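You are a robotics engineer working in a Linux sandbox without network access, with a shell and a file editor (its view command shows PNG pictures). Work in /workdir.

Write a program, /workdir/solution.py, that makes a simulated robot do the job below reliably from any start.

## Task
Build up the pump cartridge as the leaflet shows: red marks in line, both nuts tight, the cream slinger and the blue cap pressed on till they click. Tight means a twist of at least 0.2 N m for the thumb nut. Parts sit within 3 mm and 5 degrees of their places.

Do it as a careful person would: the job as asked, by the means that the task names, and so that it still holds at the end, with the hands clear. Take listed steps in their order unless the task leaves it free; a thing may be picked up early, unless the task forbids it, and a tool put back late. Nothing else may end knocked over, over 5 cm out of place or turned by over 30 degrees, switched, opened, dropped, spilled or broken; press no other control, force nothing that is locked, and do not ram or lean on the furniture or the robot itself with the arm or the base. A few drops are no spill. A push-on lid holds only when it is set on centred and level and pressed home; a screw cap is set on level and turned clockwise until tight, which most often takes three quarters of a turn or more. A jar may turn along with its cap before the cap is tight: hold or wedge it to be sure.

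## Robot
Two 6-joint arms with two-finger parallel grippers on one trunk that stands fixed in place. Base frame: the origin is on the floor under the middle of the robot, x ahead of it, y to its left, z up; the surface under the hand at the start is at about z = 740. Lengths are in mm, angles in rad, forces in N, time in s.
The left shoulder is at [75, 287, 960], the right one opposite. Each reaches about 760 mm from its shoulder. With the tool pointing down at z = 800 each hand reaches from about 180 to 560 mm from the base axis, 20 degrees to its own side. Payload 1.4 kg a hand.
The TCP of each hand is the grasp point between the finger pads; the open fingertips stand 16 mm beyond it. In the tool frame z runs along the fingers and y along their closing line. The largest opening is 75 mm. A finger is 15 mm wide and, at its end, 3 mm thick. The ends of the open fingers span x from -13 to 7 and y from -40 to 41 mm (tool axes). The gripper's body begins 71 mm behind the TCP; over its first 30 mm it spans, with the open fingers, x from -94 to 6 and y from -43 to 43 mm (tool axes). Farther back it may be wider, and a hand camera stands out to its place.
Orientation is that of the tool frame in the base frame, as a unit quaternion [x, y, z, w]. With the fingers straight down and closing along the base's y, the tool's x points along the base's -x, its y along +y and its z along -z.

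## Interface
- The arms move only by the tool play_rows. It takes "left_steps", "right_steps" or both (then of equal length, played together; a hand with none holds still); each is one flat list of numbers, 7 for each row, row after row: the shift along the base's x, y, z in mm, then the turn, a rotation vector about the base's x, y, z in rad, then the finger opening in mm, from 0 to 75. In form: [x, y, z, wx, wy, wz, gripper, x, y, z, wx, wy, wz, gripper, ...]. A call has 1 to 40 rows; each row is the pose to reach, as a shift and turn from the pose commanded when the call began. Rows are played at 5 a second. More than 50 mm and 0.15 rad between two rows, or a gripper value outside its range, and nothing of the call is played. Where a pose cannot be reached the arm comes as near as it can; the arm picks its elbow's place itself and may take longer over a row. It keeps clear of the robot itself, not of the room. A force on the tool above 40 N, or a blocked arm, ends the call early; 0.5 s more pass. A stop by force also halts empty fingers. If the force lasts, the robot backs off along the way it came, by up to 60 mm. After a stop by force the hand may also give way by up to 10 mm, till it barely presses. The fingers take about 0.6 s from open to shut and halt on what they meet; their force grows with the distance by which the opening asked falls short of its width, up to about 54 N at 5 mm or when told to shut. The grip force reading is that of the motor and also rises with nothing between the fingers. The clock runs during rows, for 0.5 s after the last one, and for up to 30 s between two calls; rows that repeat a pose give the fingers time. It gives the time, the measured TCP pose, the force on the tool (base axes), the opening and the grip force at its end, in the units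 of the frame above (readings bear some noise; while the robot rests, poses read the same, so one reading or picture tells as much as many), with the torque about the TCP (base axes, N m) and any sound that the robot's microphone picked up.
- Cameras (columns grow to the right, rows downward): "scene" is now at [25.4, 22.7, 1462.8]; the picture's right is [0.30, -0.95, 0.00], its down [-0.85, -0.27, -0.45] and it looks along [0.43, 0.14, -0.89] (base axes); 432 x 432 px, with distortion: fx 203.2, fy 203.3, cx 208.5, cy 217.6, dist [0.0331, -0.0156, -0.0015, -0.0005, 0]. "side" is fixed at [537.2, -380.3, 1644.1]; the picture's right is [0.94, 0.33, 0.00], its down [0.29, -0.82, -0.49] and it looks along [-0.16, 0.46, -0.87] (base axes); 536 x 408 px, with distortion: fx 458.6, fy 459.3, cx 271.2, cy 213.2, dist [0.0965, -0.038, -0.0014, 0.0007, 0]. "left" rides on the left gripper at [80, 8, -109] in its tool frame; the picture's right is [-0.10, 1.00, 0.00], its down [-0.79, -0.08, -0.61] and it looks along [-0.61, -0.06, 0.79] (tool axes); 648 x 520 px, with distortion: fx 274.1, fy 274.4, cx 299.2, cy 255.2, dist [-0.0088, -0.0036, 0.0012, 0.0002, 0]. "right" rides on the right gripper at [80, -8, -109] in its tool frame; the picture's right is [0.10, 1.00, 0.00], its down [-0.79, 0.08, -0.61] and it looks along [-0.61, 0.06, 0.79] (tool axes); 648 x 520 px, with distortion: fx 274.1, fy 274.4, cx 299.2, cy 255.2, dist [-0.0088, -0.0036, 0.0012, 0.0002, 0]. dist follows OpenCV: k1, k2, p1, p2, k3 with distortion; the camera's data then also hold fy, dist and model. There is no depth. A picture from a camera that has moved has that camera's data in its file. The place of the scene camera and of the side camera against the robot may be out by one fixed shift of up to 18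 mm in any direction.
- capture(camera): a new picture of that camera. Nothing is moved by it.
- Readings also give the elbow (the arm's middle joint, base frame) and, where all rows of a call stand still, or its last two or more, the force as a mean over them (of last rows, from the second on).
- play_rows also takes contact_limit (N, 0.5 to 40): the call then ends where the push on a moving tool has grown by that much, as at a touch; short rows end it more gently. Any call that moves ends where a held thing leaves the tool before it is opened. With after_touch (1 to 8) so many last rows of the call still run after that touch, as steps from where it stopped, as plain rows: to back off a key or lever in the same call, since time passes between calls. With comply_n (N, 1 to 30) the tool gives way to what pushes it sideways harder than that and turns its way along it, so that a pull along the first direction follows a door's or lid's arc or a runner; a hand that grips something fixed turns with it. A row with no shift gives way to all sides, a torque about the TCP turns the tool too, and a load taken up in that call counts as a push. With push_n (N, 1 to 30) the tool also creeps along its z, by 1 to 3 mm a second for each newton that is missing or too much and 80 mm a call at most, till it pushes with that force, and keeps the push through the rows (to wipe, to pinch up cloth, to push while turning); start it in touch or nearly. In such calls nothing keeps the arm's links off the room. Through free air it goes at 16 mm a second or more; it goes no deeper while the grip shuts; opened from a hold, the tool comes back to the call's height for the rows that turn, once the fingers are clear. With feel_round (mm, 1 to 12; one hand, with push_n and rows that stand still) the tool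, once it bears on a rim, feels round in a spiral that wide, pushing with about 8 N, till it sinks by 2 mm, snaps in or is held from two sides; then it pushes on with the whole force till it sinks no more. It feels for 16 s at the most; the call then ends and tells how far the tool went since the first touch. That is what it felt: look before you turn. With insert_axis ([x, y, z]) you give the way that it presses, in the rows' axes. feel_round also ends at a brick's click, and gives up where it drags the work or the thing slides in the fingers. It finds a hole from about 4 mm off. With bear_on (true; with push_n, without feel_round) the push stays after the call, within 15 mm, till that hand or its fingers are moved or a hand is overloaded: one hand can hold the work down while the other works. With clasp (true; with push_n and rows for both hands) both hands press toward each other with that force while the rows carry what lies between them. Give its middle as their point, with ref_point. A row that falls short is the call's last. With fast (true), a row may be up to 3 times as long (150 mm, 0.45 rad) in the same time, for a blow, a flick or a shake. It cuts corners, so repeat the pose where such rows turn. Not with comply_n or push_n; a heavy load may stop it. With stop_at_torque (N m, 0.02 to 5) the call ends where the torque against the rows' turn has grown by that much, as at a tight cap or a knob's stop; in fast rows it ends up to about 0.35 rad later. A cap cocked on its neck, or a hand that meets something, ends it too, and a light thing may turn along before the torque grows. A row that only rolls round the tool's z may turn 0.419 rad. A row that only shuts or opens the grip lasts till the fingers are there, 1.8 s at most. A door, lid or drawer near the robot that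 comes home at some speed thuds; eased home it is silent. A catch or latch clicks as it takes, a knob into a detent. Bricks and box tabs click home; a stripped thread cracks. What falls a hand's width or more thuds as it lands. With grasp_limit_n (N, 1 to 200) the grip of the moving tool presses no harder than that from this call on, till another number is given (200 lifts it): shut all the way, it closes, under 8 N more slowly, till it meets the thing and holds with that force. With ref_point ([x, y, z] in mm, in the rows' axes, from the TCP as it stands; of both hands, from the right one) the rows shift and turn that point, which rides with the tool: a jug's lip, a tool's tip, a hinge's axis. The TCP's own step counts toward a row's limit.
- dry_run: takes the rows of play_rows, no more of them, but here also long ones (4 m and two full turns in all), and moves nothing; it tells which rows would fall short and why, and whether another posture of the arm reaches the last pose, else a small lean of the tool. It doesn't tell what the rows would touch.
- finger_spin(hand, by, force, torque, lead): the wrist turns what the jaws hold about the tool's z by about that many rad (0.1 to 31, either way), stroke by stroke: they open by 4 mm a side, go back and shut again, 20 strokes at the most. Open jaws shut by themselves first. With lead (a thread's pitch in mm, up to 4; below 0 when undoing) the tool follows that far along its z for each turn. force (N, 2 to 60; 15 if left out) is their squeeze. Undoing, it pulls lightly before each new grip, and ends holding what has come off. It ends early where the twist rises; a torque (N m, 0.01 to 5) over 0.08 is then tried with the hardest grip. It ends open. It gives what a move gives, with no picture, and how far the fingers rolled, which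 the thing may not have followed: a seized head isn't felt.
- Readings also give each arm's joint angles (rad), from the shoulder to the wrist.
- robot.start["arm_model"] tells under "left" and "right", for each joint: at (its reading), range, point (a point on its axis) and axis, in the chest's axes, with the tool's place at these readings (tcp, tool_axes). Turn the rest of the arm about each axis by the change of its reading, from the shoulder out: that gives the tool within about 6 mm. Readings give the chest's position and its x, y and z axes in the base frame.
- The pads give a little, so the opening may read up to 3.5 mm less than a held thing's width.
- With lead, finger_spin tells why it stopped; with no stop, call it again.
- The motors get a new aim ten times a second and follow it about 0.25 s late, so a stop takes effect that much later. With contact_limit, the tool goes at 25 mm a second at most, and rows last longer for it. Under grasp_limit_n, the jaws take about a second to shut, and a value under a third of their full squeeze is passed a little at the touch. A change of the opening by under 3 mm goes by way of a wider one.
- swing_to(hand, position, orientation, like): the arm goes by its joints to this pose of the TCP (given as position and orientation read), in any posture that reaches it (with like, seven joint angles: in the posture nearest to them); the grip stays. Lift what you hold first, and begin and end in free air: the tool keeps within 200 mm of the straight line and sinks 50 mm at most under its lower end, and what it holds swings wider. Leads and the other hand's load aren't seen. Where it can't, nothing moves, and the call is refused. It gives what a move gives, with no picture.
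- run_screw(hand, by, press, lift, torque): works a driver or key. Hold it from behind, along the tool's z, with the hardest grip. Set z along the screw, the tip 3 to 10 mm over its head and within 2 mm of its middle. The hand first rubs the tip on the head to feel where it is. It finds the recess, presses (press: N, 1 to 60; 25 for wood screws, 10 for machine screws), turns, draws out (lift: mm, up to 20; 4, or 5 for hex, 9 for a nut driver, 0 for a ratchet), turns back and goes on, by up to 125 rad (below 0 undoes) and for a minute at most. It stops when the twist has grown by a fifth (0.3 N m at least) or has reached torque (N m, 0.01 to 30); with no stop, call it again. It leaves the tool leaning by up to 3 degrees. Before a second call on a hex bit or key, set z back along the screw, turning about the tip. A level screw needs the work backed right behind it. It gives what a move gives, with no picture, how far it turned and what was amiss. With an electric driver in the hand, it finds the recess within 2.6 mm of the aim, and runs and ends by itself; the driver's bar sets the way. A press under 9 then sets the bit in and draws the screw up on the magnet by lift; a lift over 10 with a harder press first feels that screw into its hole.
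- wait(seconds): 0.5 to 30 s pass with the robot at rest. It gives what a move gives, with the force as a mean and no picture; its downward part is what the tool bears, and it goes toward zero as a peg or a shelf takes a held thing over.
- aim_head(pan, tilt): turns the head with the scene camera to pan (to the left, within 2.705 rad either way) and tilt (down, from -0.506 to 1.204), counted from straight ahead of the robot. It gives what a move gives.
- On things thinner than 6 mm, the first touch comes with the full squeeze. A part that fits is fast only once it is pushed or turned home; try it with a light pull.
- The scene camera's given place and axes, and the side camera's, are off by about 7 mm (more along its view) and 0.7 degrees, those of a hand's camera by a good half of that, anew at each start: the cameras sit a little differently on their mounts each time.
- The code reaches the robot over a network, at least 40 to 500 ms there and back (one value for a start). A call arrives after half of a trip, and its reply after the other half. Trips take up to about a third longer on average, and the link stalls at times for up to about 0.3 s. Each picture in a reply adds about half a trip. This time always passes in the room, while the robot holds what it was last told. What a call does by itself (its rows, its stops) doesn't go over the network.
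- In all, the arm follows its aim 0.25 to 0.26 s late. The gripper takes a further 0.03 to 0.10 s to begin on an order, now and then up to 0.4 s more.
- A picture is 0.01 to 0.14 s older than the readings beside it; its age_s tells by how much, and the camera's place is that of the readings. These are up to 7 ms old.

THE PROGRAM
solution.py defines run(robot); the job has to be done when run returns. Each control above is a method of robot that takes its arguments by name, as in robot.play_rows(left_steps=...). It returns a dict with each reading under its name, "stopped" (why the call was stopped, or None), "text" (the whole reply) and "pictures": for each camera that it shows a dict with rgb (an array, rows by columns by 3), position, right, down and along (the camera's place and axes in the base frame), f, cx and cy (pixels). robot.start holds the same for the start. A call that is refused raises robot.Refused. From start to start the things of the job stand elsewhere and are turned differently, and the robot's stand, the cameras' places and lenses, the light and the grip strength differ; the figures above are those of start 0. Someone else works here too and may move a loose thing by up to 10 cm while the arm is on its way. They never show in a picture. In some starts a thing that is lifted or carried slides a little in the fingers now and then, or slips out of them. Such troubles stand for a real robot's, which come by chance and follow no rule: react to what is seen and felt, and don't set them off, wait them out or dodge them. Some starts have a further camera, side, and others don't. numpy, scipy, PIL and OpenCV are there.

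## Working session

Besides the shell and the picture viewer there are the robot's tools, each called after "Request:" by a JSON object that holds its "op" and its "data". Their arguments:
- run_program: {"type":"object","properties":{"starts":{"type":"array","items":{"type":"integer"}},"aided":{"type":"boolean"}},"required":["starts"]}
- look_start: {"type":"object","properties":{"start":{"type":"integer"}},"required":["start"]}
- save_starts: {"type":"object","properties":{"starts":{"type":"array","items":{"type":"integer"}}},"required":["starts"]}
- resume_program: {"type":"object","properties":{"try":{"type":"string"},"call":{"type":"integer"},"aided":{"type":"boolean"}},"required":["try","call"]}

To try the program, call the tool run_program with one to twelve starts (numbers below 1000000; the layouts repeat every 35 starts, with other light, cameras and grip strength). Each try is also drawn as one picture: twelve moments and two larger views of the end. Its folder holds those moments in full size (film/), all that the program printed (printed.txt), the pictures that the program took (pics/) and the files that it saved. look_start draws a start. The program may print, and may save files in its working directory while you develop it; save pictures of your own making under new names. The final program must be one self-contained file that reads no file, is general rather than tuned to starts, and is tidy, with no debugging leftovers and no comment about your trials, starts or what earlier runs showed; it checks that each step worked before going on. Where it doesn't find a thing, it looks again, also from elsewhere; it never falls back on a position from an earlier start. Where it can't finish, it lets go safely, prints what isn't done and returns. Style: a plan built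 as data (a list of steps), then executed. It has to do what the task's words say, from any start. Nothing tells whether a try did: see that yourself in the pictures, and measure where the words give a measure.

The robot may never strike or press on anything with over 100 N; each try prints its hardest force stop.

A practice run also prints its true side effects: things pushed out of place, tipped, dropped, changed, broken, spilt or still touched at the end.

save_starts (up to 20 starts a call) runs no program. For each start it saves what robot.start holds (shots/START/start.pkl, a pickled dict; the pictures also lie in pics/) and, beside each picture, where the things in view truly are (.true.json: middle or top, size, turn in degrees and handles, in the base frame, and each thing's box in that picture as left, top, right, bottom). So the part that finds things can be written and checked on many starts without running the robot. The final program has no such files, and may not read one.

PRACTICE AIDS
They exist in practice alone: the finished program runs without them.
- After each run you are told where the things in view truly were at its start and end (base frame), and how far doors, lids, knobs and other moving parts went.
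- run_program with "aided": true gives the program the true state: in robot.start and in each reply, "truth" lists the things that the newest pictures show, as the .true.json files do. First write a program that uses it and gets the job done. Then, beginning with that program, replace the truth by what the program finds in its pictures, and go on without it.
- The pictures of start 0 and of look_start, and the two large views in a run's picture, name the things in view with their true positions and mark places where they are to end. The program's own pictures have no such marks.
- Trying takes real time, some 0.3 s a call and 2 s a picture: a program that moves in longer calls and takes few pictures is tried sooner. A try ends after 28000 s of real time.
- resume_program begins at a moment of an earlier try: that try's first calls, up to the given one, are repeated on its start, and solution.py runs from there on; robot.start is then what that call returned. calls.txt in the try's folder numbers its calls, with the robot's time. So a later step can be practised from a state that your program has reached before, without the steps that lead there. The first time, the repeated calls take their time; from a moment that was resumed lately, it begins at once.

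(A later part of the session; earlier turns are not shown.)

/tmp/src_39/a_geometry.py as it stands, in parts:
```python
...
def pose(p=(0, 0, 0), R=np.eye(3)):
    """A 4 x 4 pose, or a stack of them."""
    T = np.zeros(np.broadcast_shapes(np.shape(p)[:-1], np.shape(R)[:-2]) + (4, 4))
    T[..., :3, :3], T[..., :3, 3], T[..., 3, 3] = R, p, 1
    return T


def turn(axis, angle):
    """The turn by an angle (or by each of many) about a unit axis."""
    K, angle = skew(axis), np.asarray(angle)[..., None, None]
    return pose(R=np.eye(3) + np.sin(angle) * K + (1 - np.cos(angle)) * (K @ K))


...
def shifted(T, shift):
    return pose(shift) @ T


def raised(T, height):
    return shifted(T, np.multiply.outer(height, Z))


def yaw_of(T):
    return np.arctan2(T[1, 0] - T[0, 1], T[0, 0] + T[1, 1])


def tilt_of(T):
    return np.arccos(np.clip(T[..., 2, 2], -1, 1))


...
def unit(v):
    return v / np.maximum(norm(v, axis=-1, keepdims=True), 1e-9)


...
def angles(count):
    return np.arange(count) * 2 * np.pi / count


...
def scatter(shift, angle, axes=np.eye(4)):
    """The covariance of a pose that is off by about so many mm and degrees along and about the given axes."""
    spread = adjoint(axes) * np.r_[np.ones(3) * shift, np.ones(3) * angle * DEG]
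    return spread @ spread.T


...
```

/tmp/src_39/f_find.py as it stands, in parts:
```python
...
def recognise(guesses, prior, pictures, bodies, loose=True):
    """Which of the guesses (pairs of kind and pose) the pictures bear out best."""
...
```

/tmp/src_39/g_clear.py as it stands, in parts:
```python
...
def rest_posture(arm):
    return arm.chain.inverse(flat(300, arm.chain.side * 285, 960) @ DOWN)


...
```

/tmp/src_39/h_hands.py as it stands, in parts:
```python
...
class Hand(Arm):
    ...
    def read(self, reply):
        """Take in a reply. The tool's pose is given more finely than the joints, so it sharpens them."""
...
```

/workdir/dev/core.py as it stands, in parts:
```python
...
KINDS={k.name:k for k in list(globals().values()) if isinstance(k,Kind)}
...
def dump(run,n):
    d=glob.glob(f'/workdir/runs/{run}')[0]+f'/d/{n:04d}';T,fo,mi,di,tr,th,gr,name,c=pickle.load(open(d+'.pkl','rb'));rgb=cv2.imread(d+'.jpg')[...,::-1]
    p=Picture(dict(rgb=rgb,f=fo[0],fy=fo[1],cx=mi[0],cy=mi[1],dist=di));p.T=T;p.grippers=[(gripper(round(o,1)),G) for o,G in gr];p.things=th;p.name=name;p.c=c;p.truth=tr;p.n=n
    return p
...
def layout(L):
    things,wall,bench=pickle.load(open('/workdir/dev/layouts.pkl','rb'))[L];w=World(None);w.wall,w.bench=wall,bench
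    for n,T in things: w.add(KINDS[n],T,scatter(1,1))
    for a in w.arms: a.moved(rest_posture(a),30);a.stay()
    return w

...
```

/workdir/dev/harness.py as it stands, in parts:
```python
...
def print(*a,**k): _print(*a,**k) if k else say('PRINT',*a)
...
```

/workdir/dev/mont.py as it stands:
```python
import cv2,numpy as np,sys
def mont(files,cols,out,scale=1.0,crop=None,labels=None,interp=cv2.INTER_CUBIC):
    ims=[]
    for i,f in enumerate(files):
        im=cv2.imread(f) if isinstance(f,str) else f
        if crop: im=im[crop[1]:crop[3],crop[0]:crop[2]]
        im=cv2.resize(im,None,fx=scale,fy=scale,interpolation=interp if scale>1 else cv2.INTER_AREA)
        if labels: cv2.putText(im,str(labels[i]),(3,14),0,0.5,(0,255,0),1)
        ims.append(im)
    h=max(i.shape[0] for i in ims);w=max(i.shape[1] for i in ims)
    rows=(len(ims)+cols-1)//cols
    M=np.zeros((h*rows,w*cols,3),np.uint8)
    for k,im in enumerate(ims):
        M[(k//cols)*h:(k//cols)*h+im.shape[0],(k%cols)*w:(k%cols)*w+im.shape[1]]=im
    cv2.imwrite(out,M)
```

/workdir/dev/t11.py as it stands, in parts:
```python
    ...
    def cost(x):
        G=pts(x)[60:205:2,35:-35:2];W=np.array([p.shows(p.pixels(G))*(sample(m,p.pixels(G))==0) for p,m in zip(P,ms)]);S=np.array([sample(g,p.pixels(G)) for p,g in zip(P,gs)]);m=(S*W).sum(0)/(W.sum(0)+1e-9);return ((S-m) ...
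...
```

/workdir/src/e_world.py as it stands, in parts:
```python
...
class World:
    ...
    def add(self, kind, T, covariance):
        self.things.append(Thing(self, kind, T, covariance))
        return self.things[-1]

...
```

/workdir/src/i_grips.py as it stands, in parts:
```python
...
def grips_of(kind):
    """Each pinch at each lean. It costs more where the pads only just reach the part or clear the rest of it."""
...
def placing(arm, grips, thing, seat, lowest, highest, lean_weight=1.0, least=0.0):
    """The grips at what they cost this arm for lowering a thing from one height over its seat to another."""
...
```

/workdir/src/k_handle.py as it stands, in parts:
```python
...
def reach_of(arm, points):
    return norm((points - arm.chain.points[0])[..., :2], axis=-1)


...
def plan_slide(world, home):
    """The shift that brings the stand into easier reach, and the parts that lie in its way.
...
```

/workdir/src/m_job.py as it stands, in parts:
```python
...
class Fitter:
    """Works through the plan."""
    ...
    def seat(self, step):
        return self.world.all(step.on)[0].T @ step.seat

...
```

```bash
cd /workdir; cat src/f_find.py | sed -n 60,256p; cat dev/show.py | head -30
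```

```text
    band = 15 if length > 50 else 8
    half = int((np.hypot(length, width) / 2 + band) / CELL) + 2
    cells = np.dstack(np.mgrid[-half:half + 1, -half:half + 1]) * CELL
    yaws = np.arange(-np.pi / 2, np.pi / 2, 12 / length) if length > 50 else [0]
    best, where = np.zeros(GRID.shape[:2]), np.zeros(GRID.shape[:2] + (2,))
    for height in (13,) if length > 120 else (9, 22, 35):
        value = pale_wood if kind.colour is WOOD else lambda tints: likeness(tints, kind.colour)
        seen = from_above(pictures, height, value, bodies)
        for yaw in yaws:
            outside = (np.abs(cells @ turn(Z, yaw)[:2, :2]) - (length / 2, width / 2)).max(2)
            inner, outer = (outside < 0) & (outside > -30), (outside > 0) & (outside < band)
            score = cv2.filter2D(seen, -1, np.float32(inner / inner.sum() - outer / outer.sum())) * area
            where[score > best] = height, yaw
            best = np.maximum(best, score)
    while best.max() > 0.03:
        cell = np.unravel_index(best.argmax(), best.shape)
        yield flat(*GRID[cell][:2], TABLE + where[cell][0], where[cell][1])
        best[norm(GRID - GRID[cell], axis=2) < min(width + 5, 55)] = 0


def attitudes(kind, upright):
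    """The ways a thing may stand (some on their heads too), or else lean on an edge or lie fallen over."""
    if kind in FIXTURES:
        return turn(Z, angles({LEAFLET: 1, STAND: 24}.get(kind, 4)))
    if kind in PLATES:
        tilts, spins = [(13, 8), (23, 8)], np.add.outer(angles(2), (-0.25, 0, 0.25)).ravel()
    else:
        tilts = [(30, 10), (60, 12), (90, 20)] + [(120, 16), (150, 8), (180, 1)] * (not kind.reversible)
        spins = [0] if kind.alike == ROUND else angles(16)[:8:1 if upright else 2]
    if upright:
        tilts = [(0, 1)] + [(180, 1)] * (kind in (NUT, BUSH, CAP, VALVE))
    return [turn(Z, way) @ turn(Y, tilt * DEG) @ turn(Z, spin - way * (tilt < 45))
            for tilt, count in tilts for way in angles(count) for spin in spins]


def best_views(pictures, centre, radius, bodies, count):
    """Near views of a place from directions that differ."""
    ring = centre + np.c_[circle(min(radius, 60)), np.zeros(len(circle(min(radius, 60))))][::4]
    worth = {}
    for picture in pictures:
        free = picture.shows(picture.pixels(ring), 8)
        for shape, T in picture.grippers:
            free &= ~shape.hides(apply(inv(T), ring), apply(inv(T), picture.T[:3, 3]), 2)
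        if free.mean() > 0.5:
            worth[picture] = free.mean() ** 2 / picture.distance(centre)
    views = []
    while worth and len(views) < count:
        views.append(View(max(worth, key=worth.get), centre, radius, bodies))
        way = unit(centre - views[-1].eye)
        worth = {p: w * min(0.4 + norm(unit(centre - p.T[:3, 3]) - way), 1) for p, w in worth.items()
                 if p is not views[-1].picture}
    return views


def gap_below(shape, T, bodies):
    """How far a shape floats above the table and the other bodies (below zero: sinks into them)."""
    points = apply(T, shape.cloud)
    gaps = [other.distance(apply(inv(B), points), 20).min() for other, B in bodies]
    return min(points[:, 2].min() - TABLE, *gaps, 20)


def floor_under(points, bodies):
    """The height of the table, or of the highest level body, under each point."""
    floor = np.full(len(points), TABLE)
    for shape, T in bodies:
        local = apply(inv(T), points)
        for solid in shape.solids * int(tilt_of(T) < 0.1):
            local[:, 2] = solid.centre[2]
            floor = np.maximum(floor, np.where(solid.distance(local) < 0, T[2, 3] + solid.z1, 0))
    return floor


def near(bodies, centre, radius):
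    return [(shape, T) for shape, T in bodies if norm(apply(T, shape.centre) - centre) < radius + shape.radius]


def showing(points, normal, pictures, bodies):
    """Each picture that shows these points of a face, with their pixels and the square pixels to a square mm."""
    for picture in pictures:
        eye, pixels, middle = picture.T[:3, 3], picture.pixels(points), points.mean(0)
        screens = [(*body, 3) for body in picture.grippers] + [(*body, -2) for body in near(bodies, middle, 40)]
        hidden = any(shape.hides(apply(inv(T), points), apply(inv(T), eye), grow).any() for shape, T, grow in screens)
        if picture.shows(pixels).all() and not hidden:
            scale = picture.focal[0] / picture.distance(middle)
            yield picture, pixels[None], max(unit(eye - middle) @ normal - 0.15, 0) * scale ** 2


def redness(kind, T, pictures, bodies):
    """How much red the pictures show where a plate at T has its mark, in square pixels; below zero for none."""
    mark = apply(T, [[x, -30, z] for x in (-2, 0, 2) for z in np.array([0.3, 0.5, 0.7]) * kind.size[2]])
    total = 0.0
    for picture, pixels, scale in showing(mark, -T[:3, 1], pictures, bodies):
        red = sample(cv2.dilate(np.float32(tint(picture)[..., 0]), np.ones((3, 3))), pixels)
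        total += (np.clip(red / 20, 0, 1).mean() - 0.4) * 8 * kind.size[2] * scale
    return total


def hollowness(_, T, pictures, bodies):
    """How much of a dark hole they show where the slinger has its socket, in square pixels; below zero for none."""
    total = 0.0
    for picture, pixels, scale in showing(apply(T, np.r_[ring(0, 5), ring(0, 17)]), -T[:3, 2], pictures, bodies):
        middle, edge = np.median(sample(picture.rgb, pixels).mean(2).reshape(2, -1), axis=1) + 5
        total += (np.clip((1 - middle / edge) / 0.2, 0, 1) - 0.5) * 80 * scale
    return total


# For the parts whose outline hardly tells which way round they lie: the sign, its face, and the turn to the other way.
SIGNS = dict.fromkeys(MARKED, (redness, -Y, turn(Z, np.pi))) | {SLINGER: (hollowness, -Z, SLINGER.end_for_end)}


def way_round(kind, T, pictures, bodies):
    """Above zero as far as the pictures show a part's sign where T has it, below zero if they show it opposite."""
    if kind not in SIGNS:
        return 0.0
    sign, _, flip = SIGNS[kind]
    return sign(kind, T, pictures, bodies) - sign(kind, T @ flip, pictures, bodies)


@dataclass
class Finding:
    merit: float = -1.0
    kind: Kind = None
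    T: np.ndarray = None
    proof: float = 0.0

    def __lt__(self, other):
        return self.merit < other.merit


def recognise(guesses, prior, pictures, bodies, loose=True):
    """Which of the guesses (pairs of kind and pose) the pictures bear out best."""
    centre = np.mean([apply(T, kind.shape.centre) for kind, T in guesses], 0)
    radius, off = max(kind.shape.radius for kind, _ in guesses), 1.6 * np.sqrt(prior[0, 0])
    known = [body for body in bodies if body[0] not in (PLATE_TRAY.shape, PARTS_TRAY.shape)]
    views = best_views(pictures, centre, 1.1 * radius + off + 4, known if loose else bodies, 4)
    if not views:
        return Finding()
    reach = [off * view.picture.focal[0] / view.picture.distance(centre) for view in views]
    coloured = [likeness(tint(view.picture)[view.window], guesses[0][0].colour)
                * (1 - widened(view.picture.cover(known * loose + view.picture.grippers, view.corner, view.size), 2))
                for view in views]

    def explained(shape, T):
        inside = sum((widened(view.picture.cover([(shape, T)], view.corner, view.size), 1) * colour).sum()
                     for view, colour in zip(views, coloured))
        return (inside + 1) / (sum(colour.sum() for colour in coloured) + 3)

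    def rough(kind, T):
        shifts, agreed, seen = zip(*[view.slide(kind.shape, T, far) for view, far in zip(views[:2], reach)])
        moved = nudged(kind.shape, T, prior, views[:2], shifts)
        return sum(agreed) / (sum(seen) + 10) + 0.3 * explained(kind.shape, moved), T, moved

    findings = []
    for kind in dict.fromkeys(kind for kind, _ in guesses):
        for _, T, moved in sorted((rough(*guess) for guess in guesses if guess[0] is kind), key=lambda r: -r[0])[:6]:
            fit = align(kind.shape, T, prior, views, 3 + radius / 25, max(1.3 * np.mean(reach) / off, 1.5), moved)
            merit = fit.matched / (fit.seen + 10)
            if loose and radius < 80:
                merit += 0.3 * (explained(kind.shape, fit.T) - 1)
                merit -= 0.03 * max(abs(gap_below(kind.shape, fit.T, near(bodies, centre, radius))) - 3, 0)
            proof = way_round(kind, fit.T, pictures, bodies)
            details = fit.holes / (fit.seen + 10) * radius / 25 + 0.04 * np.tanh(proof / 20)
            findings.append((merit + details, Finding(merit, kind, fit.T, proof)))
    return max(findings, key=lambda entry: entry[0])[1]


def identify(kinds, spot, pictures, bodies, off=6.0):
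    """Which of some kinds of one colour lies at about this spot, and how."""
    def resting(kind, attitude):
        T = spot @ attitude @ pose(-kind.shape.centre)
        corners = apply(T, kind.shape.corners)
        floor = floor_under(corners, supports)
        levels = np.unique(np.r_[floor, floor_under(apply(spot, np.c_[circle(12), np.zeros(20)]), supports)].round())
        return [raised(T, (np.minimum(floor, level) - corners[:, 2]).max()) for level in levels]

    def guesses(upright):
        return [(kind, T) for kind in kinds for attitude in attitudes(kind, upright) for T in resting(kind, attitude)]

    def best(guesses, lean):
        prior = scatter((off, off, min(1.5 * lean, off)), (lean, lean, 12), pose(kinds[0].shape.centre))
        return recognise(guesses, prior, pictures, bodies)

    small = kinds[0].size[0] < 120
    supports = near(bodies, spot[:3, 3], 60) * int(small)
    standing = best(guesses(True), 3.5 if len(pictures) == 1 else 0.7)
    standing.merit += 0.06
    if standing.merit > (0.7 if kinds[0] in PLATES else 0.58) or not small or standing.kind is None:
        return standing
    leaning = best(guesses(False), 12)
    changes = [pose(R=rot(9 * DEG * np.r_[np.eye(3), -np.eye(3)]))] + [turn(Z, angles(14)[1:7])] * (kinds[0] in ROTORS)
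    for _ in range(4 * (0.1 < leaning.merit < 0.65)):
        merit, middle = leaning.merit, pose(leaning.kind.shape.centre)
        for turns in changes:
            leaning = max(leaning, best([(leaning.kind, T) for T in leaning.T @ middle @ turns @ inv(middle)], 8))
        if leaning.merit < merit + 0.02:
            break
    return max(standing, leaning)
"""show.py run n1 n2 ... [-b box] [-s scale] [-f] : dumps with overlays"""
from core import *
import argparse
a=argparse.ArgumentParser();a.add_argument('run');a.add_argument('n',type=int,nargs='+');a.add_argument('-b',type=int,default=0);a.add_argument('-s',type=float,default=1);a.add_argument('-c',type=int,default=3);a.add_argument('-r',action='store_true');a.add_argument('-p',type=float,nargs=3);a=a.parse_args()
ims=[]
for n in a.n:
    p=dump(a.run,n);th,name,c=p.things,p.name,p.c
    B=[] if a.r else [(KINDS[k].shape,T) for k,T in th if k!='leaflet' and apply(inv(p.T),T[:3,3])[2]>10 and (p.shows(p.pixels(T[:3,3]),-200))]
    im=draw(p,B,a.s,(a.p or c) if a.b else None,a.b);cv2.putText(im,f'{n} {name}',(4,14),0,.5,(0,255,255),1);ims.append(im)
while len(ims)%a.c and len(ims)>a.c: ims.append(ims[0]*0)
cv2.imwrite('/workdir/v/a.png',np.vstack([np.hstack(ims[i:i+a.c]) for i in range(0,len(ims),a.c)]))
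```

```bash
cd /workdir; cat src/j_survey.py
```

```text
# ---------------------------------------------------------------- taking stock of the bench

# Where the cameras go for a view of the whole bench: x, y, z, and the tool's yaw and pitch in degrees.
OUTLOOKS = {"left": [(260, 200, 1000, -60, 5), (230, 60, 1020, -25, -5), (330, 20, 1010, -15, 15),
                     (400, 150, 1010, -10, 15), (420, 330, 1010, 0, 15), (390, 480, 1010, 10, 15),
                     (335, 590, 1010, 32, 14), (230, 500, 1030, 10, -5), (220, 290, 1030, 0, -10)],
            "right": [(220, -290, 1030, 0, -10), (420, -290, 1010, 0, 15), (400, -150, 1010, 10, 15),
                      (330, -20, 1010, 15, 15), (230, -60, 1020, 25, -5), (260, -200, 1000, 60, 5)]}
LOOSE_PARTS = [PLATES, ROTORS, [NUT, NUT, BUSH], [SLINGER], [CAP], [VALVE], [SHORT_VANE] * 2,
               [LONG_VANE] * 2, [WASHER] * 2, [PIN] * 2]


def sweep(world):
    """Pictures of the whole bench from both hands."""
    pictures = []
    for arm in world.arms:
        world.other(arm).withdraw()
        for x, y, z, yaw, pitch in OUTLOOKS[arm.name] * (arm.held is None):
            T = flat(x, y, z, yaw * DEG) @ turn(Y, -pitch * DEG) @ DOWN @ pose(-arm.chain.mount[:3, 3])
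            arm.travel(arm.chain.inverse(T), 2)
            pictures.append(arm.look())
            sight_fixtures(world, pictures[-1], np.array([x + 120, y, TABLE]))
    world.right.withdraw()
    return pictures


def replay(world, pictures):
    """Go through earlier pictures, with the model's arms put where they were for each."""
    now = [(arm.q, arm.opening) for arm in world.arms]
    for picture in pictures:
        for arm, posture in zip(world.arms, picture.postures):
            arm.moved(*posture)
        picture.arm.slacken(0)
        world.place(picture, picture.arm)
        yield picture
    for arm, posture in zip(world.arms, now):
        arm.moved(*posture)


def common_rays(pictures):
    """Features that two of the pictures show: the numbers of these two, and the ray in each camera's frame."""
    sift, pairs, rays = cv2.SIFT_create(500, contrastThreshold=0.015), [], []
    found = [sift.detectAndCompute(p.rgb, 1 - widened(p.cover(p.grippers), 15)) for p in pictures]
    for (a, (points, marks)), (b, (others, other_marks)) in combinations(enumerate(found), 2):
        if min(len(points), len(others)) > 1 and pictures[a].distance(pictures[b].T[:3, 3]) < 230:
            matches = [best for best, next_best in cv2.BFMatcher().knnMatch(marks, other_marks, 2)
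                       if best.distance < 0.7 * next_best.distance]
            pairs += [(a, b)] * len(matches)
            rays += [(pictures[a].ray(points[m.queryIdx].pt), pictures[b].ray(others[m.trainIdx].pt)) for m in matches]
    return np.reshape(pairs, (-1, 2)).astype(int).T, np.reshape(rays, (-1, 2, 3, 1)).swapaxes(0, 1)


def learn_wrist(arm, pictures):
    """Learn how the camera sits from the fingertips, then the wrist's offsets from making common rays meet."""
    world, wrist = arm.world, np.r_[arm.columns][arm.WRIST]
    for picture in replay(world, pictures[:3]):
        world.sight(picture, arm, arm, Fingertips(arm.opening))
    pairs, rays = common_rays(pictures)
    q = np.array([arm.q + arm.error(arm.q) for _ in replay(world, pictures)])

    def misses(offsets):
        cameras = (arm.chain.forward(q + np.r_[0, 0, 0, offsets]) @ arm.camera.local)[pairs]
        one, other = (cameras[..., :3, :3] @ rays)[..., 0]
        across = unit(np.cross(cameras[1, :, :3, 3] - cameras[0, :, :3, 3], one))
        return np.r_[(across * other).sum(1), 0.02 * offsets]

    offsets = np.zeros(3)
    for scale in (0.05, 0.02, 0.008):
        offsets = least_squares(misses, offsets, loss="cauchy", f_scale=scale).x
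    world.measure(np.eye(len(world.P))[wrist], offsets, np.full(3, (0.7 + 30 / (len(pairs[0]) + 1)) * DEG))


def find_fixture(world, kind, pictures, area):
    """The pictures don't agree yet, so the stand is sought in single ones."""
    best = Finding()
    known = [thing.body for thing in world.things if thing.kind.colour is not WOOD]
    for spot in islice(spots(kind, pictures, known, area), 4):
        singles = [[view.picture] for view in best_views(pictures, spot[:3, 3], 100, [], 3)]
        for some in singles if kind is STAND else [pictures]:
            best = max(best, identify([kind], spot, some, world.bodies(), 15))
            if best.merit > (0.62 if kind is STAND else 0.4):
                return best
    return best


def by_nearness(world, point):
    """The arms that hold nothing, the one nearer to the point first."""
    return sorted((arm for arm in world.arms if not arm.held), key=lambda arm: norm(arm.chain.points[0] - point))


def follow_tray(world, picture, tray):
    """See whether a tray has been pushed a little, and with it all that lies on it."""
    for thing in world.things:
        if thing.parent is None and thing.kind not in FIXTURES and floor_under([thing.centre], [tray.body]) > TABLE:
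            thing.attach(tray)
    doubt = world.P.copy()
    tray.loosen(scatter((12, 12, 0), (0, 0, 5)))
    if world.sight(picture, picture.arm, tray, tray.shape).quality < 0.45:
        world.P = doubt


def sight_fixtures(world, picture, point):
    for thing in world.things:
        if thing.kind in (STAND, PARTS_TRAY, PLATE_TRAY) and norm(thing.centre - point) < thing.shape.radius + 70:
            fit = world.sight(picture, picture.arm, thing, thing.shape)
            if thing.kind is not STAND and fit.seen > 400 and fit.quality < 0.2:
                follow_tray(world, picture, thing)


def close_looks(world, point, diameter, elevations=(75, 40, 40)):
    """Pictures of a place from near by and from several sides."""
    pictures = []
    for arm in by_nearness(world, point):
        world.other(arm).make_room(point)
        for elevation in elevations[len(pictures):]:
            picture = arm.look_at(ring(point, diameter + 15), elevation, floor=TABLE + 75,
                                  taken=[taken.T[:3, 3] for taken in pictures])
            if picture:
                sight_fixtures(world, picture, point)
                pictures.append(picture)
        if len(pictures) == len(elevations):
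            break
    return pictures


def work_area(world):
    """The cells of the grid that lie on the bench, in an arm's reach and not under the leaflet."""
    leaflet, = world.all(LEAFLET)
    x, y, _ = np.moveaxis(apply(inv(leaflet.T), GRID), -1, 0)
    beside = (x < -leaflet.kind.size[0] / 2 - 10) | (np.abs(y) > leaflet.kind.size[1] / 2 + 15)
    return world.bench & beside & np.any([within(arm.chain.points[0], 770) for arm in world.arms], axis=0)


def find_loose(world, kinds, pictures, area=True, least=0.18):
    """Add those of some kinds of one colour that the world model lacks and the pictures show."""
    def clearest_spot(pictures, area):
        known = [thing.body for thing in world.things if thing.kind.colour is not WOOD]
        return next(spots(kinds[0], pictures, known, work_area(world) & area), None) if pictures else None

    def is_taken(point):
        return any(thing.shape.hull.distance(apply(inv(thing.T), [point])) < 3
                   for thing in world.things if thing.kind in kinds)

    def accept(finding):
        gap = gap_below(finding.kind.shape, finding.T, world.bodies())
        if finding.kind in missing and gap > -4 and not is_taken(apply(finding.T, finding.kind.shape.centre)):
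            missing.remove(finding.kind)
            world.add(finding.kind, raised(finding.T, -min(gap, 3)), scatter(3, 3)).proof = finding.proof

    missing, doubtful = list(kinds), []
    for thing in world.things:
        if thing.kind in missing:
            missing.remove(thing.kind)
    for _ in range(len(missing) + 3):
        spot = clearest_spot(pictures, area) if missing else None
        if spot is None:
            break
        point, sought = spot[:3, 3], list(dict.fromkeys(missing))
        area = area & ~within(point, np.clip(kinds[0].size[1] + 5, 16, 40))
        if is_taken(point):
            continue
        finding = identify(sought, spot, pictures, world.bodies())
        if finding.merit < 0.45 or tilt_of(finding.T) > 0.1:
            close = close_looks(world, point, kinds[0].size[0])
            spot = clearest_spot(close, within(point, 50))
            closer = Finding() if spot is None else identify(sought, spot, close, world.bodies(), 8)
            finding = closer if closer.merit > min(finding.merit, 0.6) - 0.2 else finding
        if finding.merit > 0.35:
            accept(finding)
        elif finding.merit > least:
            doubtful.append(finding)
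    for finding in sorted(doubtful, reverse=True):
        accept(finding)


def find_fixtures(world, pictures):
    world.start_afresh()
    for arm in world.arms:
        learn_wrist(arm, [picture for picture in pictures if picture.arm is arm])
    for kind in FIXTURES:
        area = bench_outline(list(replay(world, pictures)))
        for thing in world.things:
            area &= norm(GRID - thing.centre, axis=2) > 150
        finding = find_fixture(world, kind, pictures, area)
        if finding.merit < 0.25:
            raise Trouble(f"the {kind.name} is not to be seen")
        T = flat(*finding.T[:2, 3], TABLE, yaw_of(finding.T))
        thing = world.add(kind, T, scatter((10, 10, 0.1), (0.02, 0.02, 2)))
        for picture in replay(world, sorted(pictures, key=lambda picture: picture.distance(thing.centre))):
            world.sight(picture, picture.arm, thing, thing.shape, 0.45 if kind is STAND else 0.3)
    stand, pictures = world.stand, list(replay(world, pictures))
    either_way = [(STAND, T) for T in stand.T @ turn(Z, angles(2))]
    if recognise(either_way, scatter(1, 0.5), pictures, []).T[:3, 0] @ stand.T[:3, 0] < 0:
        stand.reframe(turn(Z, np.pi))
    world.bench = bench_outline(pictures)
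    outline = GRID[world.bench > 0][:, :2].astype(np.float32)
    square = turn(Z, wrap(cv2.minAreaRect(outline)[2] * DEG, np.pi / 2))
    world.wall = square @ pose((0, (outline @ square[:2, 1]).min() + 5, 0))


def find_nested(world, kind, pictures):
    """Add the parts of a kind that stand in the parts tray's holders, looking closely where the pictures don't do."""
    def recognised(pictures):
        return recognise([(kind, tray.T @ nest)], scatter((1.5, 1.5, 0.5), 1), pictures, world.bodies(), False)

    tray, = world.all(PARTS_TRAY)
    for nest in NESTS.get(kind, ()):
        point = apply(tray.T @ nest, kind.shape.centre)
        if len(world.all(kind)) < 2 and all(norm(thing.centre - point) > 20 for thing in world.all(kind)):
            finding = recognised(pictures)
            if finding.merit < 0.25:
                finding = recognised(close_looks(world, point, 20, (45, 45)))
            if finding.merit > 0.25:
                world.add(kind, finding.T, scatter(2, 2))


def find_parts(world, pictures):
    for kind in NESTS:
        find_nested(world, kind, pictures)
    for kinds in LOOSE_PARTS:
        find_loose(world, kinds, pictures)


def within(point, radius):
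    return norm(GRID[..., :2] - point[:2], axis=2) < radius


def seek_stand(world):
    """Find the stand again after it has moved a little."""
    stand = world.stand
    pictures = close_looks(world, stand.T[:3, 3], 240, (70, 50))
    for spot in islice(spots(STAND, pictures, [], within(stand.centre, 140)), 1 if pictures else 0):
        finding = identify([STAND], spot, pictures, [], 10)
        if finding.merit > 0.3:
            yaw = yaw_of(stand.T) + wrap(yaw_of(finding.T) - yaw_of(stand.T), np.pi)
            stand.reset(flat(*finding.T[:2, 3], TABLE, yaw), scatter((3, 3, 0.1), (0.02, 0.02, 1.5)))
            world.sight(pictures[-1], pictures[-1].arm, stand, stand.shape)


def seek(world, kind, point):
    """Look for a part round the place where it was last, in ever wider circles."""
    kinds, = [kinds for kinds in LOOSE_PARTS if kind in kinds]
    point, count = np.r_[point[:2], TABLE + 15], len(world.all(kind))
    find_nested(world, kind, [])
    for diameter in kind.size[0] + np.array([60, 220]):
        pictures = len(world.all(kind)) == count and close_looks(world, point, diameter, (75, 50, 50))
        if pictures:
            find_loose(world, kinds, pictures, within(point, diameter / 2 + 20), 0.3)
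```

```bash
cd /workdir/dev; python show.py '040*291' 112 113 120 121 123 125 -b 50 -s 3.5 -r -p 548 152 780; W=150 ./lf 040_start289 45 111 " see " | grep -i "plate\|cover\|ring\|found"; W=150 ./lf 040_start289 560 700 " see " | head -20
```

```text
 45 identify [570 492.5 749] end cover 0.49 tilt 17 proof 90 [7.9s]
 45 identify [290 445 775] thin stator ring 0.57 tilt 1 proof 30 [7.1s]
 45 identify [270 302.5 775] thick stator ring 0.19 tilt 1 proof 43 [4.6s]
 51 identify [270 302.5 775] thick stator ring 0.16 tilt 0 proof 106 [3.3s]
 51 identify [580 527.5 749] thick stator ring -0.03 tilt 1 proof 0 [5.5s]
 57 identify [567.5 480 775] end cover 0.48 tilt 17 proof 33 [6.1s]
 57 identify [585 460 749] end cover 0.04 tilt 1 proof 26 [4.5s]
 63 identify [567.5 492.5 762] end cover 0.47 tilt 17 proof 74 [5.8s]
 63 identify [377.5 -555 775] end cover -0.10 tilt 0 proof 8 [2.7s]
 99 identify [627.5 -175 749] bearing bush 0.43 tilt 0 proof 0 [1.1s]
 105 identify [627.5 -175 749] bearing bush 0.55 tilt 0 proof 0 
 111 found 21
 561 inspect [0.39 4.43] [560, 561] [([14.5, 0.7], 66, 0, 0), ([-16.3, 0.7], 66, -1, 0)] 
 569 bear_down 0 [0.4 0.5 0.6] 
 570 press [3.5s]
 570 ==== checkpoint 11 short vane real 2465s cpu 442s
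 588 follow_tray 
 602 sweep [2.3s]
 602 identify [560 492.5 762] end cover 0.57 tilt 17 proof 63 [2.7s]
 608 identify [567.5 497.5 749] end cover 0.43 tilt 17 proof 76 [2.3s]
 608 identify [575 530 749] end cover 0.02 tilt 0 proof 30 [1.8s]
 614 identify [562.5 492.5 762] end cover 0.52 tilt 17 proof 80 [2.7s]
 614 identify [580 457.5 749] end cover 0.09 tilt 0 proof 32 [1.6s]
 620 identify [565 492.5 762] end cover 0.47 tilt 17 proof 101 [2.3s]
 620 identify [377.5 -555 775] end cover -0.07 tilt 12 proof 16 
 626 identify [360 -555 775] end cover -0.19 tilt 0 proof 16 [1.1s]
 626 PRINT trying again: no end cover is to be seen
 660 sweep [2.0s]
 660 identify [560 492.5 762] end cover 0.58 tilt 17 proof 62 [2.5s]
 666 identify [565 492.5 762] end cover 0.50 tilt 17 proof 57 [2.4s]
 666 identify [575 530 749] end cover 0.03 tilt 0 proof 29 [2.2s]
 672 identify [562.5 492.5 762] end cover 0.55 tilt 17 proof 41 [2.5s]
```

View /workdir/v/a.png

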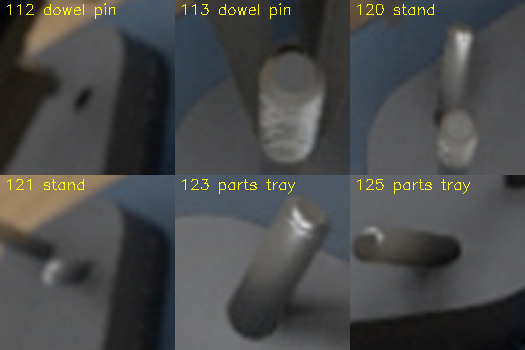

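```bash
cd /workdir/dev; ./lg 040_start289 0 46 | grep -i "tray" | cut -c1-130 | head -24; cat > t73.py <<'E'
from core import *
import sys,glob
import core
sys.modules['__main__'].__dict__.update(core.__dict__)
w=layout(9)
for t in w.things:
    if t.kind in (PLATE_TRAY,COVER,THICK_RING): print(t.kind.name,t.T[:3,3].round(),round(yaw_of(t.T)/DEG))
for n in (50,62,601,660):
  try:
    p=dump('040*289',n)
    print(n,[(k,T[:3,3].round(),round(yaw_of(T)/DEG)) for k,T in p.things if 'plate' in k or 'ring' in k])
  except Exception as e: print(n,e)
E
python t73.py; ls ../runs/040_start289/d | head -40 | tr '\n' ' '; grep -n "def dump" -A12 core.py | cut -c1-200
```

```text
 33 identify [435 -177.5 753] parts tray 0.66 tilt 0 proof 0 
 33 identify [405 397.5 753] plate tray 0.38 tilt 0 proof 0 
 33 identify [480 397.5 753] plate tray 0.40 tilt 0 proof 0 
 33 identify [310 397.5 753] plate tray 0.29 tilt 0 proof 0 
 33 identify [405 462.5 753] plate tray 0.20 tilt 0 proof 0 
 35 see l plate tray q=0.52 n=496 d=312 [0.7 -2.4 -0.5 -0.2 0 0.2]
 37 see l plate tray q=0.23 n=1067 d=434 [0 0 0 0 0 0]
 39 see l plate tray q=0.45 n=281 d=173 [0 0 0 0 0 0]
 41 see l plate tray q=0.20 n=821 d=217 [0 0 0 0 0 0]
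 43 see l plate tray q=0.46 n=915 d=276 [0.1 0.1 0 0.2 -0.3 0.4]
 45 see l plate tray q=0.35 n=707 d=155 [0 0 0 0 0 0]
plate tray [406. 393. 740.] 0
end cover [569. 491. 749.] 92
thick stator ring [275. 302. 755.] 163
50 [Errno 2] No such file or directory: '/workdir/runs/040_start289/d/0050.pkl'
62 [Errno 2] No such file or directory: '/workdir/runs/040_start289/d/0062.pkl'
601 [('plate tray', array([484., 398., 740.]), -179), ('middle plate', array([492.,  45., 796.]), 13), ('thin stator ring', array([494.,  45., 807.]), 13), ('bearing bush', array([ 623., -172.,  740.]), 1), ('thick stator ring', array([493.,  45., 774.]), 14)]
660 [Errno 2] No such file or directory: '/workdir/runs/040_start289/d/0660.pkl'
0003.jpg 0003.pkl 0005.jpg 0005.pkl 0007.jpg 0007.pkl 0009.jpg 0009.pkl 0011.jpg 0011.pkl 0013.jpg 0013.pkl 0015.jpg 0015.pkl 0017.jpg 0017.pkl 0019.jpg 0019.pkl 0022.jpg 0022.pkl 0024.jpg 0024.pkl 0026.jpg 0026.pkl 0028.jpg 0028.pkl 0030.jpg 0030.pkl 0032.jpg 0032.pkl 0035.jpg 0035.pkl 0037.jpg 0037.pkl 0039.jpg 0039.pkl 0041.jpg 0041.pkl 0043.jpg 0043.pkl 67:def dump(run,n):
68-    d=glob.glob(f'/workdir/runs/{run}')[0]+f'/d/{n:04d}';T,fo,mi,di,tr,th,gr,name,c=pickle.load(open(d+'.pkl','rb'));rgb=cv2.imread(d+'.jpg')[...,::-1]
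69-    p=Picture(dict(rgb=rgb,f=fo[0],fy=fo[1],cx=mi[0],cy=mi[1],dist=di));p.T=T;p.grippers=[(gripper(round(o,1)),G) for o,G in gr];p.things=th;p.name=name;p.c=c;p.truth=tr;p.n=n
70-    return p
71-def plan_view(w,s=.42,extra=()):
72-    im=np.full((int(760*s),int(1300*s),3),255,'uint8');px=lambda p:np.round(np.c_[(800-p[:,1])*s,(860-p[:,0])*s]).astype(np.int32)
73-    for y in (300,-300):
74-        for r in (440,): cv2.circle(im,tuple(px(np.array([[60,y]]))[0].tolist()),int(r*s),(200,200,200))
75-    col={WOOD:(150,200,230),STEEL:(130,130,130),WHITE:(225,225,225),NAVY:(120,60,20),BLACK:(0,0,0),BROWN:(20,40,110),BRASS:(0,160,200),CREAM:(0,200,0),BLUE:(255,0,0),RED:(0,0,255)}
76-    for t in w.things: cv2.fillConvexPoly(im,cv2.convexHull(px(apply(t.T,t.shape.corners))),col[t.kind.colour])
77-    for sh,T in extra: cv2.polylines(im,[cv2.convexHull(px(apply(T,sh.corners)))],True,(255,0,255))
78-    return im
79-def layout(L):
```

```bash
cd /workdir/dev; cat > t74.py <<'E'
from core import *
import glob,re
TR={L:{k.name:layout(L).all(k)[0].T[:2,3] for k in (PLATE_TRAY,PARTS_TRAY,STAND)} for L in range(35)}
N=0;firsts={k:[] for k in TR[0]}
for run in sorted(glob.glob('/workdir/runs/0[234]*_start*/log.txt')):
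    S=int(run.split('start')[1].split('/')[0]);txt=open(run).read().split('checkpoint')[0];N+=1
    for k,t in TR[S%35].items():
        m=[(norm(np.array([float(a),float(b)])-t),float(c)) for a,b,c in re.findall(r'identify \[ *([-\d.]+) +([-\d.]+) +[-\d.]+ *\] '+k+r' ([-\d.]+)',txt)]
        if m and m[0][0]<25: firsts[k].append(m[0][1])
        if m and k!='stand' and (len(m)>1 or m[0][0]>25): print(run[14:27],S%35,k,[(round(d),c) for d,c in m])
print(N,{k:(len(v),np.percentile(v,[0,5,25,50]).round(2)) for k,v in firsts.items()})
E
python t74.py;  W=170 ./lf 040_start295 730 1000 " see \|identify" | head -70
```

```text
028_start136/ 31 parts tray [(23, 0.22), (626, 0.24), (623, 0.17), (45, 0.21), (10, 0.31), (604, 0.28), (599, 0.29), (65, 0.3)]
028_start140/ 0 plate tray [(45, 0.43)]
030_start156/ 16 plate tray [(34, 0.64)]
036_start280/ 0 plate tray [(45, 0.61)]
036_start297/ 17 plate tray [(6, 0.4), (82, 0.34), (53, 0.33), (65, 0.27)]
040_start289/ 9 plate tray [(5, 0.38), (74, 0.4), (96, 0.29), (70, 0.2)]
111 {'plate tray': (96, array([0.38, 0.48, 0.58, 0.66])), 'parts tray': (99, array([0.22, 0.53, 0.66, 0.72])), 'stand': (100, array([0.26, 0.41, 0.7 , 0.75]))}
 731 inspect [0.64 3.44] [730, 731] [([-2, 0.2], 85, 103, 0)] 
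 731 ==== checkpoint 17 bearing bush real 2870s cpu 315s
 731 tell_way_round 23 1 tilt 0 true [] 
 731 choose_grip slinger at [706 -44 740] cost inf 
 731 improvised slinger inf open 40 lean 52 at [-2 -9 22] across [0.1 0.8 0.5] [3.4s]
 740 drag slinger cost 4.51 at [3 1 16] lean 43 shift [12 -43 0] 
 746 seek slinger [(([726, -72, 746]), 0)] true [] [1.1s]
 746 tell_way_round 81 2 tilt 0 true [] 
 746 choose_grip slinger at [726 -72 740] cost inf 
 746 improvised slinger inf open 43 lean 54 at [-4 -24 32] across [0.5 0.3 0.8] [3.4s]
 753 !! play_rows stopped in row 5 (right hand): the force on the tool passed its limit at 40 N (the readings are from after the stop); the commanded pose is now the meas
 753 drag TROUBLE stopped in row 5 (right hand): the force on the tool passed its limit at 40 N (the readings are from after the stop); the commanded pose is now the meas
 753 PRINT trying again: stopped in row 5 (right hand): the force on the tool passed its limit at 40 N (the readings are from after the stop); the commanded pose is now t
 762 seek slinger [(([731, -71, 746]), 1)] true [] [1.2s]
 762 tell_way_round 81 2 tilt 1 true [] 
 762 choose_grip slinger at [731 -71 740] cost inf 
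 762 improvised slinger inf open 28 lean 53 at [-16 -39 23] across [-0.4 0.9 0.1] [3.4s]
 770 drag slinger cost 4.52 at [3 4 19] lean 54 shift [-12 -43 0] 
 776 seek slinger [(([729, -70, 746]), 0)] true [] [1.2s]
 776 tell_way_round 80 2 tilt 0 true [] 
 776 choose_grip slinger at [729 -70 740] cost inf 
 776 improvised slinger inf open 30 lean 60 at [-40 -10 32] across [-0.3 0.7 0.6] [3.4s]
 784 drag slinger cost 4.52 at [5 -2 19] lean 52 shift [-12 -43 0] 
 790 seek slinger [(([728, -72, 746]), 1)] true [] [1.2s]
 790 tell_way_round 60 0 tilt 1 true [] 
 790 choose_grip slinger at [728 -72 740] cost inf 
 790 improvised slinger 8.2 open 35 lean 54 at [-4 2 15] across [-0.7 0.7 -0.2] [3.5s]
 798 drag slinger cost 4.58 at [-1 3 18] lean 57 shift [-12 -43 0] 
 804 seek slinger [(([727, -81, 746]), 0)] true [] [1.1s]
 804 tell_way_round 63 1 tilt 0 true [] 
 804 choose_grip slinger at [727 -81 740] cost inf 
 804 improvised slinger 4.7 open 40 lean 53 at [1 -2 10] across [-0.5 0.8 -0.1] [2.3s]
 812 drag slinger cost 4.61 at [5 -3 18] lean 43 shift [-12 -43 0] 
 818 seek slinger [(([725, -118, 746]), 1)] true [] [1.1s]
 818 tell_way_round 82 -1 tilt 1 true [] 
 818 choose_grip slinger at [725 -118 740] cost 14.95 right w=24.0 lean=52 [3.0s]
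 824 close_on 22.7 of 24.0 
 825 choose_grip slinger at [348 6 740] cost 0.69 left w=24.0 lean=7 [2.2s]
 831 set_down [345 -2 757] 
 831 tell_way_round 82 45 tilt 1 true [] 
 831 choose_grip slinger at [351 8 742] cost 0.52 left w=24.0 lean=6 [2.2s]
 838 close_on 22.8 of 24.0 
 845 line_up [1.2s]
 847 tap 7 aim [0 0] [0.4 -0.3 5.9] [0.5 -0.5 0.6] F [-1.4 0.2 0.4] 
 847 lower [0.5 -0.5 0.6] lean 7 left 
 849 !! play_rows None ['heard: snap']
 850 bear_down 1 [-2.6 0.7 0.8] 
 855 inspect [0.61 -0.52] [854, 855] [] 
 855 ==== checkpoint 18 slinger real 3282s cpu 459s
 855 choose_grip blue cap at [508 -182 740] cost 14.00 right w=14.0 lean=0 [1.4s]
 861 close_on 12.7 of 14.0 
 862 choose_grip blue cap at [346 15 740] cost 14.00 left w=14.0 lean=0 [1.5s]
 868 set_down [346 16 771] 
 868 choose_grip blue cap at [347 16 740] cost 14.00 left w=14.0 lean=0 [1.5s]
 876 close_on 12.7 of 14.0 
 877 choose_grip blue cap at [454 158 740] cost 14.00 left w=14.0 lean=0 [1.2s]
 883 set_down [455 158 770] 
 883 choose_grip blue cap at [455 157 740] cost 14.00 left w=14.0 lean=0 [1.1s]
 889 close_on 12.9 of 14.0 
 890 choose_grip blue cap at [442 161 740] cost 14.00 left w=14.0 lean=0 [1.1s]
 896 set_down [443 161 771] 
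 896 choose_grip blue cap at [444 161 740] cost 14.00 left w=14.0 lean=0 [1.1s]
 902 close_on 12.6 of 14.0 
 903 choose_grip blue cap at [419 242 740] cost 14.00 left w=14.0 lean=0 [1.1s]
 909 set_down [419 242 771] 
 909 choose_grip blue cap at [421 242 740] cost 14.00 left w=14.0 lean=0 [1.0s]
 915 close_on 13.0 of 14.0 
 916 choose_grip blue cap at [351 327 740] cost 14.00 left w=14.0 lean=0 
 922 set_down [351 327 771] 
 922 choose_grip blue cap at [353 327 740] cost 14.00 left w=14.0 lean=0 [1.0s]
```

```bash
cd /workdir/dev; sed -n '/^class World/,/def place/p' ../src/e_world.py; cat > t75.py <<'E'
from core import *
for L in map(int,sys.argv[1:]):
    w=layout(L);f=Fitter.__new__(Fitter);f.world=w;s=w.stand;home=s.T
    for a in w.arms: a.q=a.goal=rest_posture(a);a.opening=30
    import core;core.LONGEST_REACH=999;core.LEEWAY=42
    sh,_=plan_slide(w,home[:3,3]);fx=[t for t in w.things if t.kind in FIXTURES]
    for back in (0,15):
        t0=time.time();w.things=list(fx);s.local=shifted(home,sh-back*unit(sh));out=[]
        for st in PLAN:
            t=w.add(st.kind,f.seat(st),scatter(1,1));c=[f.placing(a,grips_of(st.kind),t,st).cost.min() for a in w.arms]
            if min(c)>2.5: out.append(f'{st.kind.name.split()[-1]} {c[0]:.1f}/{c[1]:.1f}')
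        print(L,round(norm(sh))-back,[round(reach_of(a,s.centre)) for a in w.arms],', '.join(out),f'{time.time()-t0:.0f}s',flush=True)
E
(python t75.py 1 3 9 11 15 4 14 > /tmp/m1.txt 2>&1 & python t75.py 18 19 31 34 21 7 > /tmp/m2.txt 2>&1; wait); cat /tmp/m1.txt /tmp/m2.txt
```

```text
class World:
    """A Kalman filter over the errors of both arms and the poses of all things found."""

    def __init__(self, robot):
        self.arms = self.left, self.right = Hand(self, "left"), Hand(self, "right")
        self.robot, self.wall, self.bench = robot, flat(0, -425, 0), None
        self.lost, self.misses, self.clicks = [], [], 0
        self.start_afresh()

    def start_afresh(self):
        self.P, self.owners, self.things = np.zeros((0, 0)), [], []
        for arm in self.arms:
            arm.enrol()

    def enrol(self, owner, covariance):
        columns = slice(len(self.P), len(self.P) + len(covariance))
        self.P = np.pad(self.P, (0, len(covariance)))
        self.P[columns, columns] = covariance
        self.owners.append(owner)
        return columns

    def add(self, kind, T, covariance):
        self.things.append(Thing(self, kind, T, covariance))
        return self.things[-1]

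    def lose(self, thing):
        """Note that a thing has to be looked for again."""
        self.lost.append((thing.kind, thing.centre))
        if thing.kind is not STAND:
            self.things.remove(thing)

    def listen(self, reply):
        """Count the parts that are heard to snap in, less those that pop out again."""
        for line in reply["text"].splitlines():
            if line.startswith("heard"):
                self.clicks = max(self.clicks + line.count("snap") - line.count("pop"), 0)

    @property
    def stand(self):
        return self.things[0]

    @property
    def holder(self):
        """The arm that holds something, if any."""
        return next((arm for arm in self.arms if arm.held), None)

    def all(self, kind):
        return [thing for thing in self.things if thing.kind is kind]

    def other(self, arm):
        return self.right if arm is self.left else self.left

    def bodies(self, *without):
        return [thing.body for thing in self.things if thing not in without]

    def obstacles(self, *without):
        """The room, and all things that no hand holds."""
        return self.bodies(self.left.held, self.right.held, *without) + [(WALL, self.wall), BASE_PLATE]

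    def learn(self, J, pull, gain):
        spread = self.P @ J.T
        self.P -= spread @ gain @ spread.T
        self.P = (self.P + self.P.T) / 2
        for owner in self.owners:
            owner.correct(spread[owner.columns] @ pull)

    def measure(self, J, surprise, noise):
        """Take in that the quantities which move as J says are larger than thought by `surprise`."""
        gain = np.linalg.inv(J @ self.P @ J.T + np.diag(np.square(noise)))
        self.learn(J, gain @ surprise, gain)

    def rest(self, thing):
        """Take in that a thing stands or lies level on the table or on a tray, if it seems to."""
        T, corners = thing.T, thing.shape.corners
        up = unit(np.where(np.abs(T[2, :3]) < 0.1, 0, T[2, :3]))
        if up @ T[2, :3] > 0.995 and (np.count_nonzero(up) == 1 or thing.kind.alike == ROUND and up[2] == 0):
            floor = TABLE + 15 * (apply(T, corners)[:, 2].min() > TABLE + 7.5)
            J, lean = np.kron(np.eye(2), T[:3, :3]) @ thing.motion(), np.cross(T[:3, :3] @ up, Z)
            self.measure(J[2:5], np.r_[floor - (corners @ up).min() - T[2, 3], lean[:2]], (0.15, 0.001, 0.001))

    def place(self, picture, arm):
1 28 [517, 627] pin 4.4/inf, vane 2.5/7.8 16s
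1 13 [531, 636] pin 4.4/inf, vane inf/inf, valve 3.9/inf 16s
3 42 [494, 693] pin 4.4/inf 16s
3 27 [503, 687] pin 4.4/inf 14s
9 42 [492, 553]  19s
9 27 [507, 560]  20s
11 42 [477, 674]  17s
11 27 [491, 676]  16s
15 42 [510, 772]  12s
15 27 [524, 783] cap 3.7/inf 11s
4 42 [533, 656] ring 2.5/3.7, vane inf/inf, vane inf/3.1, plate inf/3.0, ring 2.5/2.5, vane inf/inf, vane inf/3.1, cover inf/2.9 14s
4 27 [548, 665] ring 2.6/3.7, vane inf/inf, vane inf/3.3, plate inf/3.2, ring 2.5/2.8, vane inf/inf, vane inf/3.3, cover inf/3.1 14s
14 28 [572, 659] ring 2.7/3.8, vane inf/inf, valve inf/2.8 13s
14 13 [587, 665] ring 3.1/3.8, vane inf/inf, valve inf/3.1 13s
18 42 [506, 692] pin 4.7/inf 14s
18 27 [521, 700] pin 4.7/inf, vane inf/inf 14s
19 42 [502, 657]  17s
19 27 [515, 656] vane inf/inf 15s
31 42 [509, 731]  12s
31 27 [524, 741]  11s
34 42 [482, 596]  19s
34 27 [495, 594]  19s
21 42 [453, 603]  20s
21 27 [468, 607]  20s
7 42 [572, 655] pin 4.4/inf, pin 4.7/4.7, ring 2.8/4.0, vane inf/4.1, vane inf/inf, plate inf/4.1, ring 2.8/3.8, vane inf/3.9, vane inf/inf, cover inf/4.0, valve inf/inf 14s
7 27 [587, 665] pin 4.4/inf, pin 4.7/4.7, ring 2.8/5.2, vane inf/4.8, vane inf/inf, plate inf/5.3, ring 2.8/5.1, vane inf/4.7, vane inf/inf, cover inf/5.2, valve inf/inf 12s
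```

```bash
cd /workdir/dev; cat > t76.py <<'E'
from core import *
import glob,re,collections
M=collections.defaultdict(list);cases=[]
for run in sorted(glob.glob('/workdir/runs/0[34]*_start*/log.txt')):
    last=[]
    for l in open(run):
        m=re.match(r' *\d+ inspect \[ *([-\d.]+) +([-\d.]+) *\] \[([\d, ]*)\]',l)
        if m: last.append((float(m[1]),float(m[2]),eval('['+m[3]+']')))
        if 'PRINT' in l: last=[]
        m=re.search(r'checkpoint (\d+) (.*) real',l)
        if m and last:
            M[m[2]].append(last[-1][0])
            if len(last)>1 and m[2] in('dowel pin','red valve'): cases.append((last[-1][0],run.split('/')[3],int(m[1]),last[-1][2]))
            last=[]
for k,v in M.items(): print(k,len(v),np.sort(v)[:8],round(np.median(v),2))
cases.sort();print(len(cases))
for merit,run,k,ns in cases[:14]:
    try: P=[dump(run,n) for n in ns]
    except Exception as e: continue
    st=PLAN[k-1];th=P[-1].things;S=[T for n,T in th if n==st.on.name][0];seat=S@st.seat
    B=[(KINDS[n].shape,T) for n,T in th if not(n==st.kind.name and norm(T[:3,3]-seat[:3,3])<30)]
    t0=time.time();mouth=raised(seat,st.rims[-1]-3)
    g=[(st.kind,T) for tilt in (25,50,80) for T in mouth@turn(Z,angles(12))@turn(Y,tilt*DEG)]
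    f=recognise(g,scatter(2,12,pose(st.kind.shape.centre)),P,B,False)
    print(run,k,merit,'askew',round(f.merit,2),round(tilt_of(f.T)/DEG),(f.T[:3,3]-seat[:3,3]).round(),f'{time.time()-t0:.1f}s')
E
python t76.py
```

```text
0
```

```bash
cd /workdir/dev; grep -m3 " inspect " ../runs/040_start291/log.txt; sed -i 's/0\[34\]\*_start\*\/log.txt/0[34]*_start*\/log.txt/' t76.py; ls -d ../runs/0[34]*/d | wc -l
```

```text
88
```

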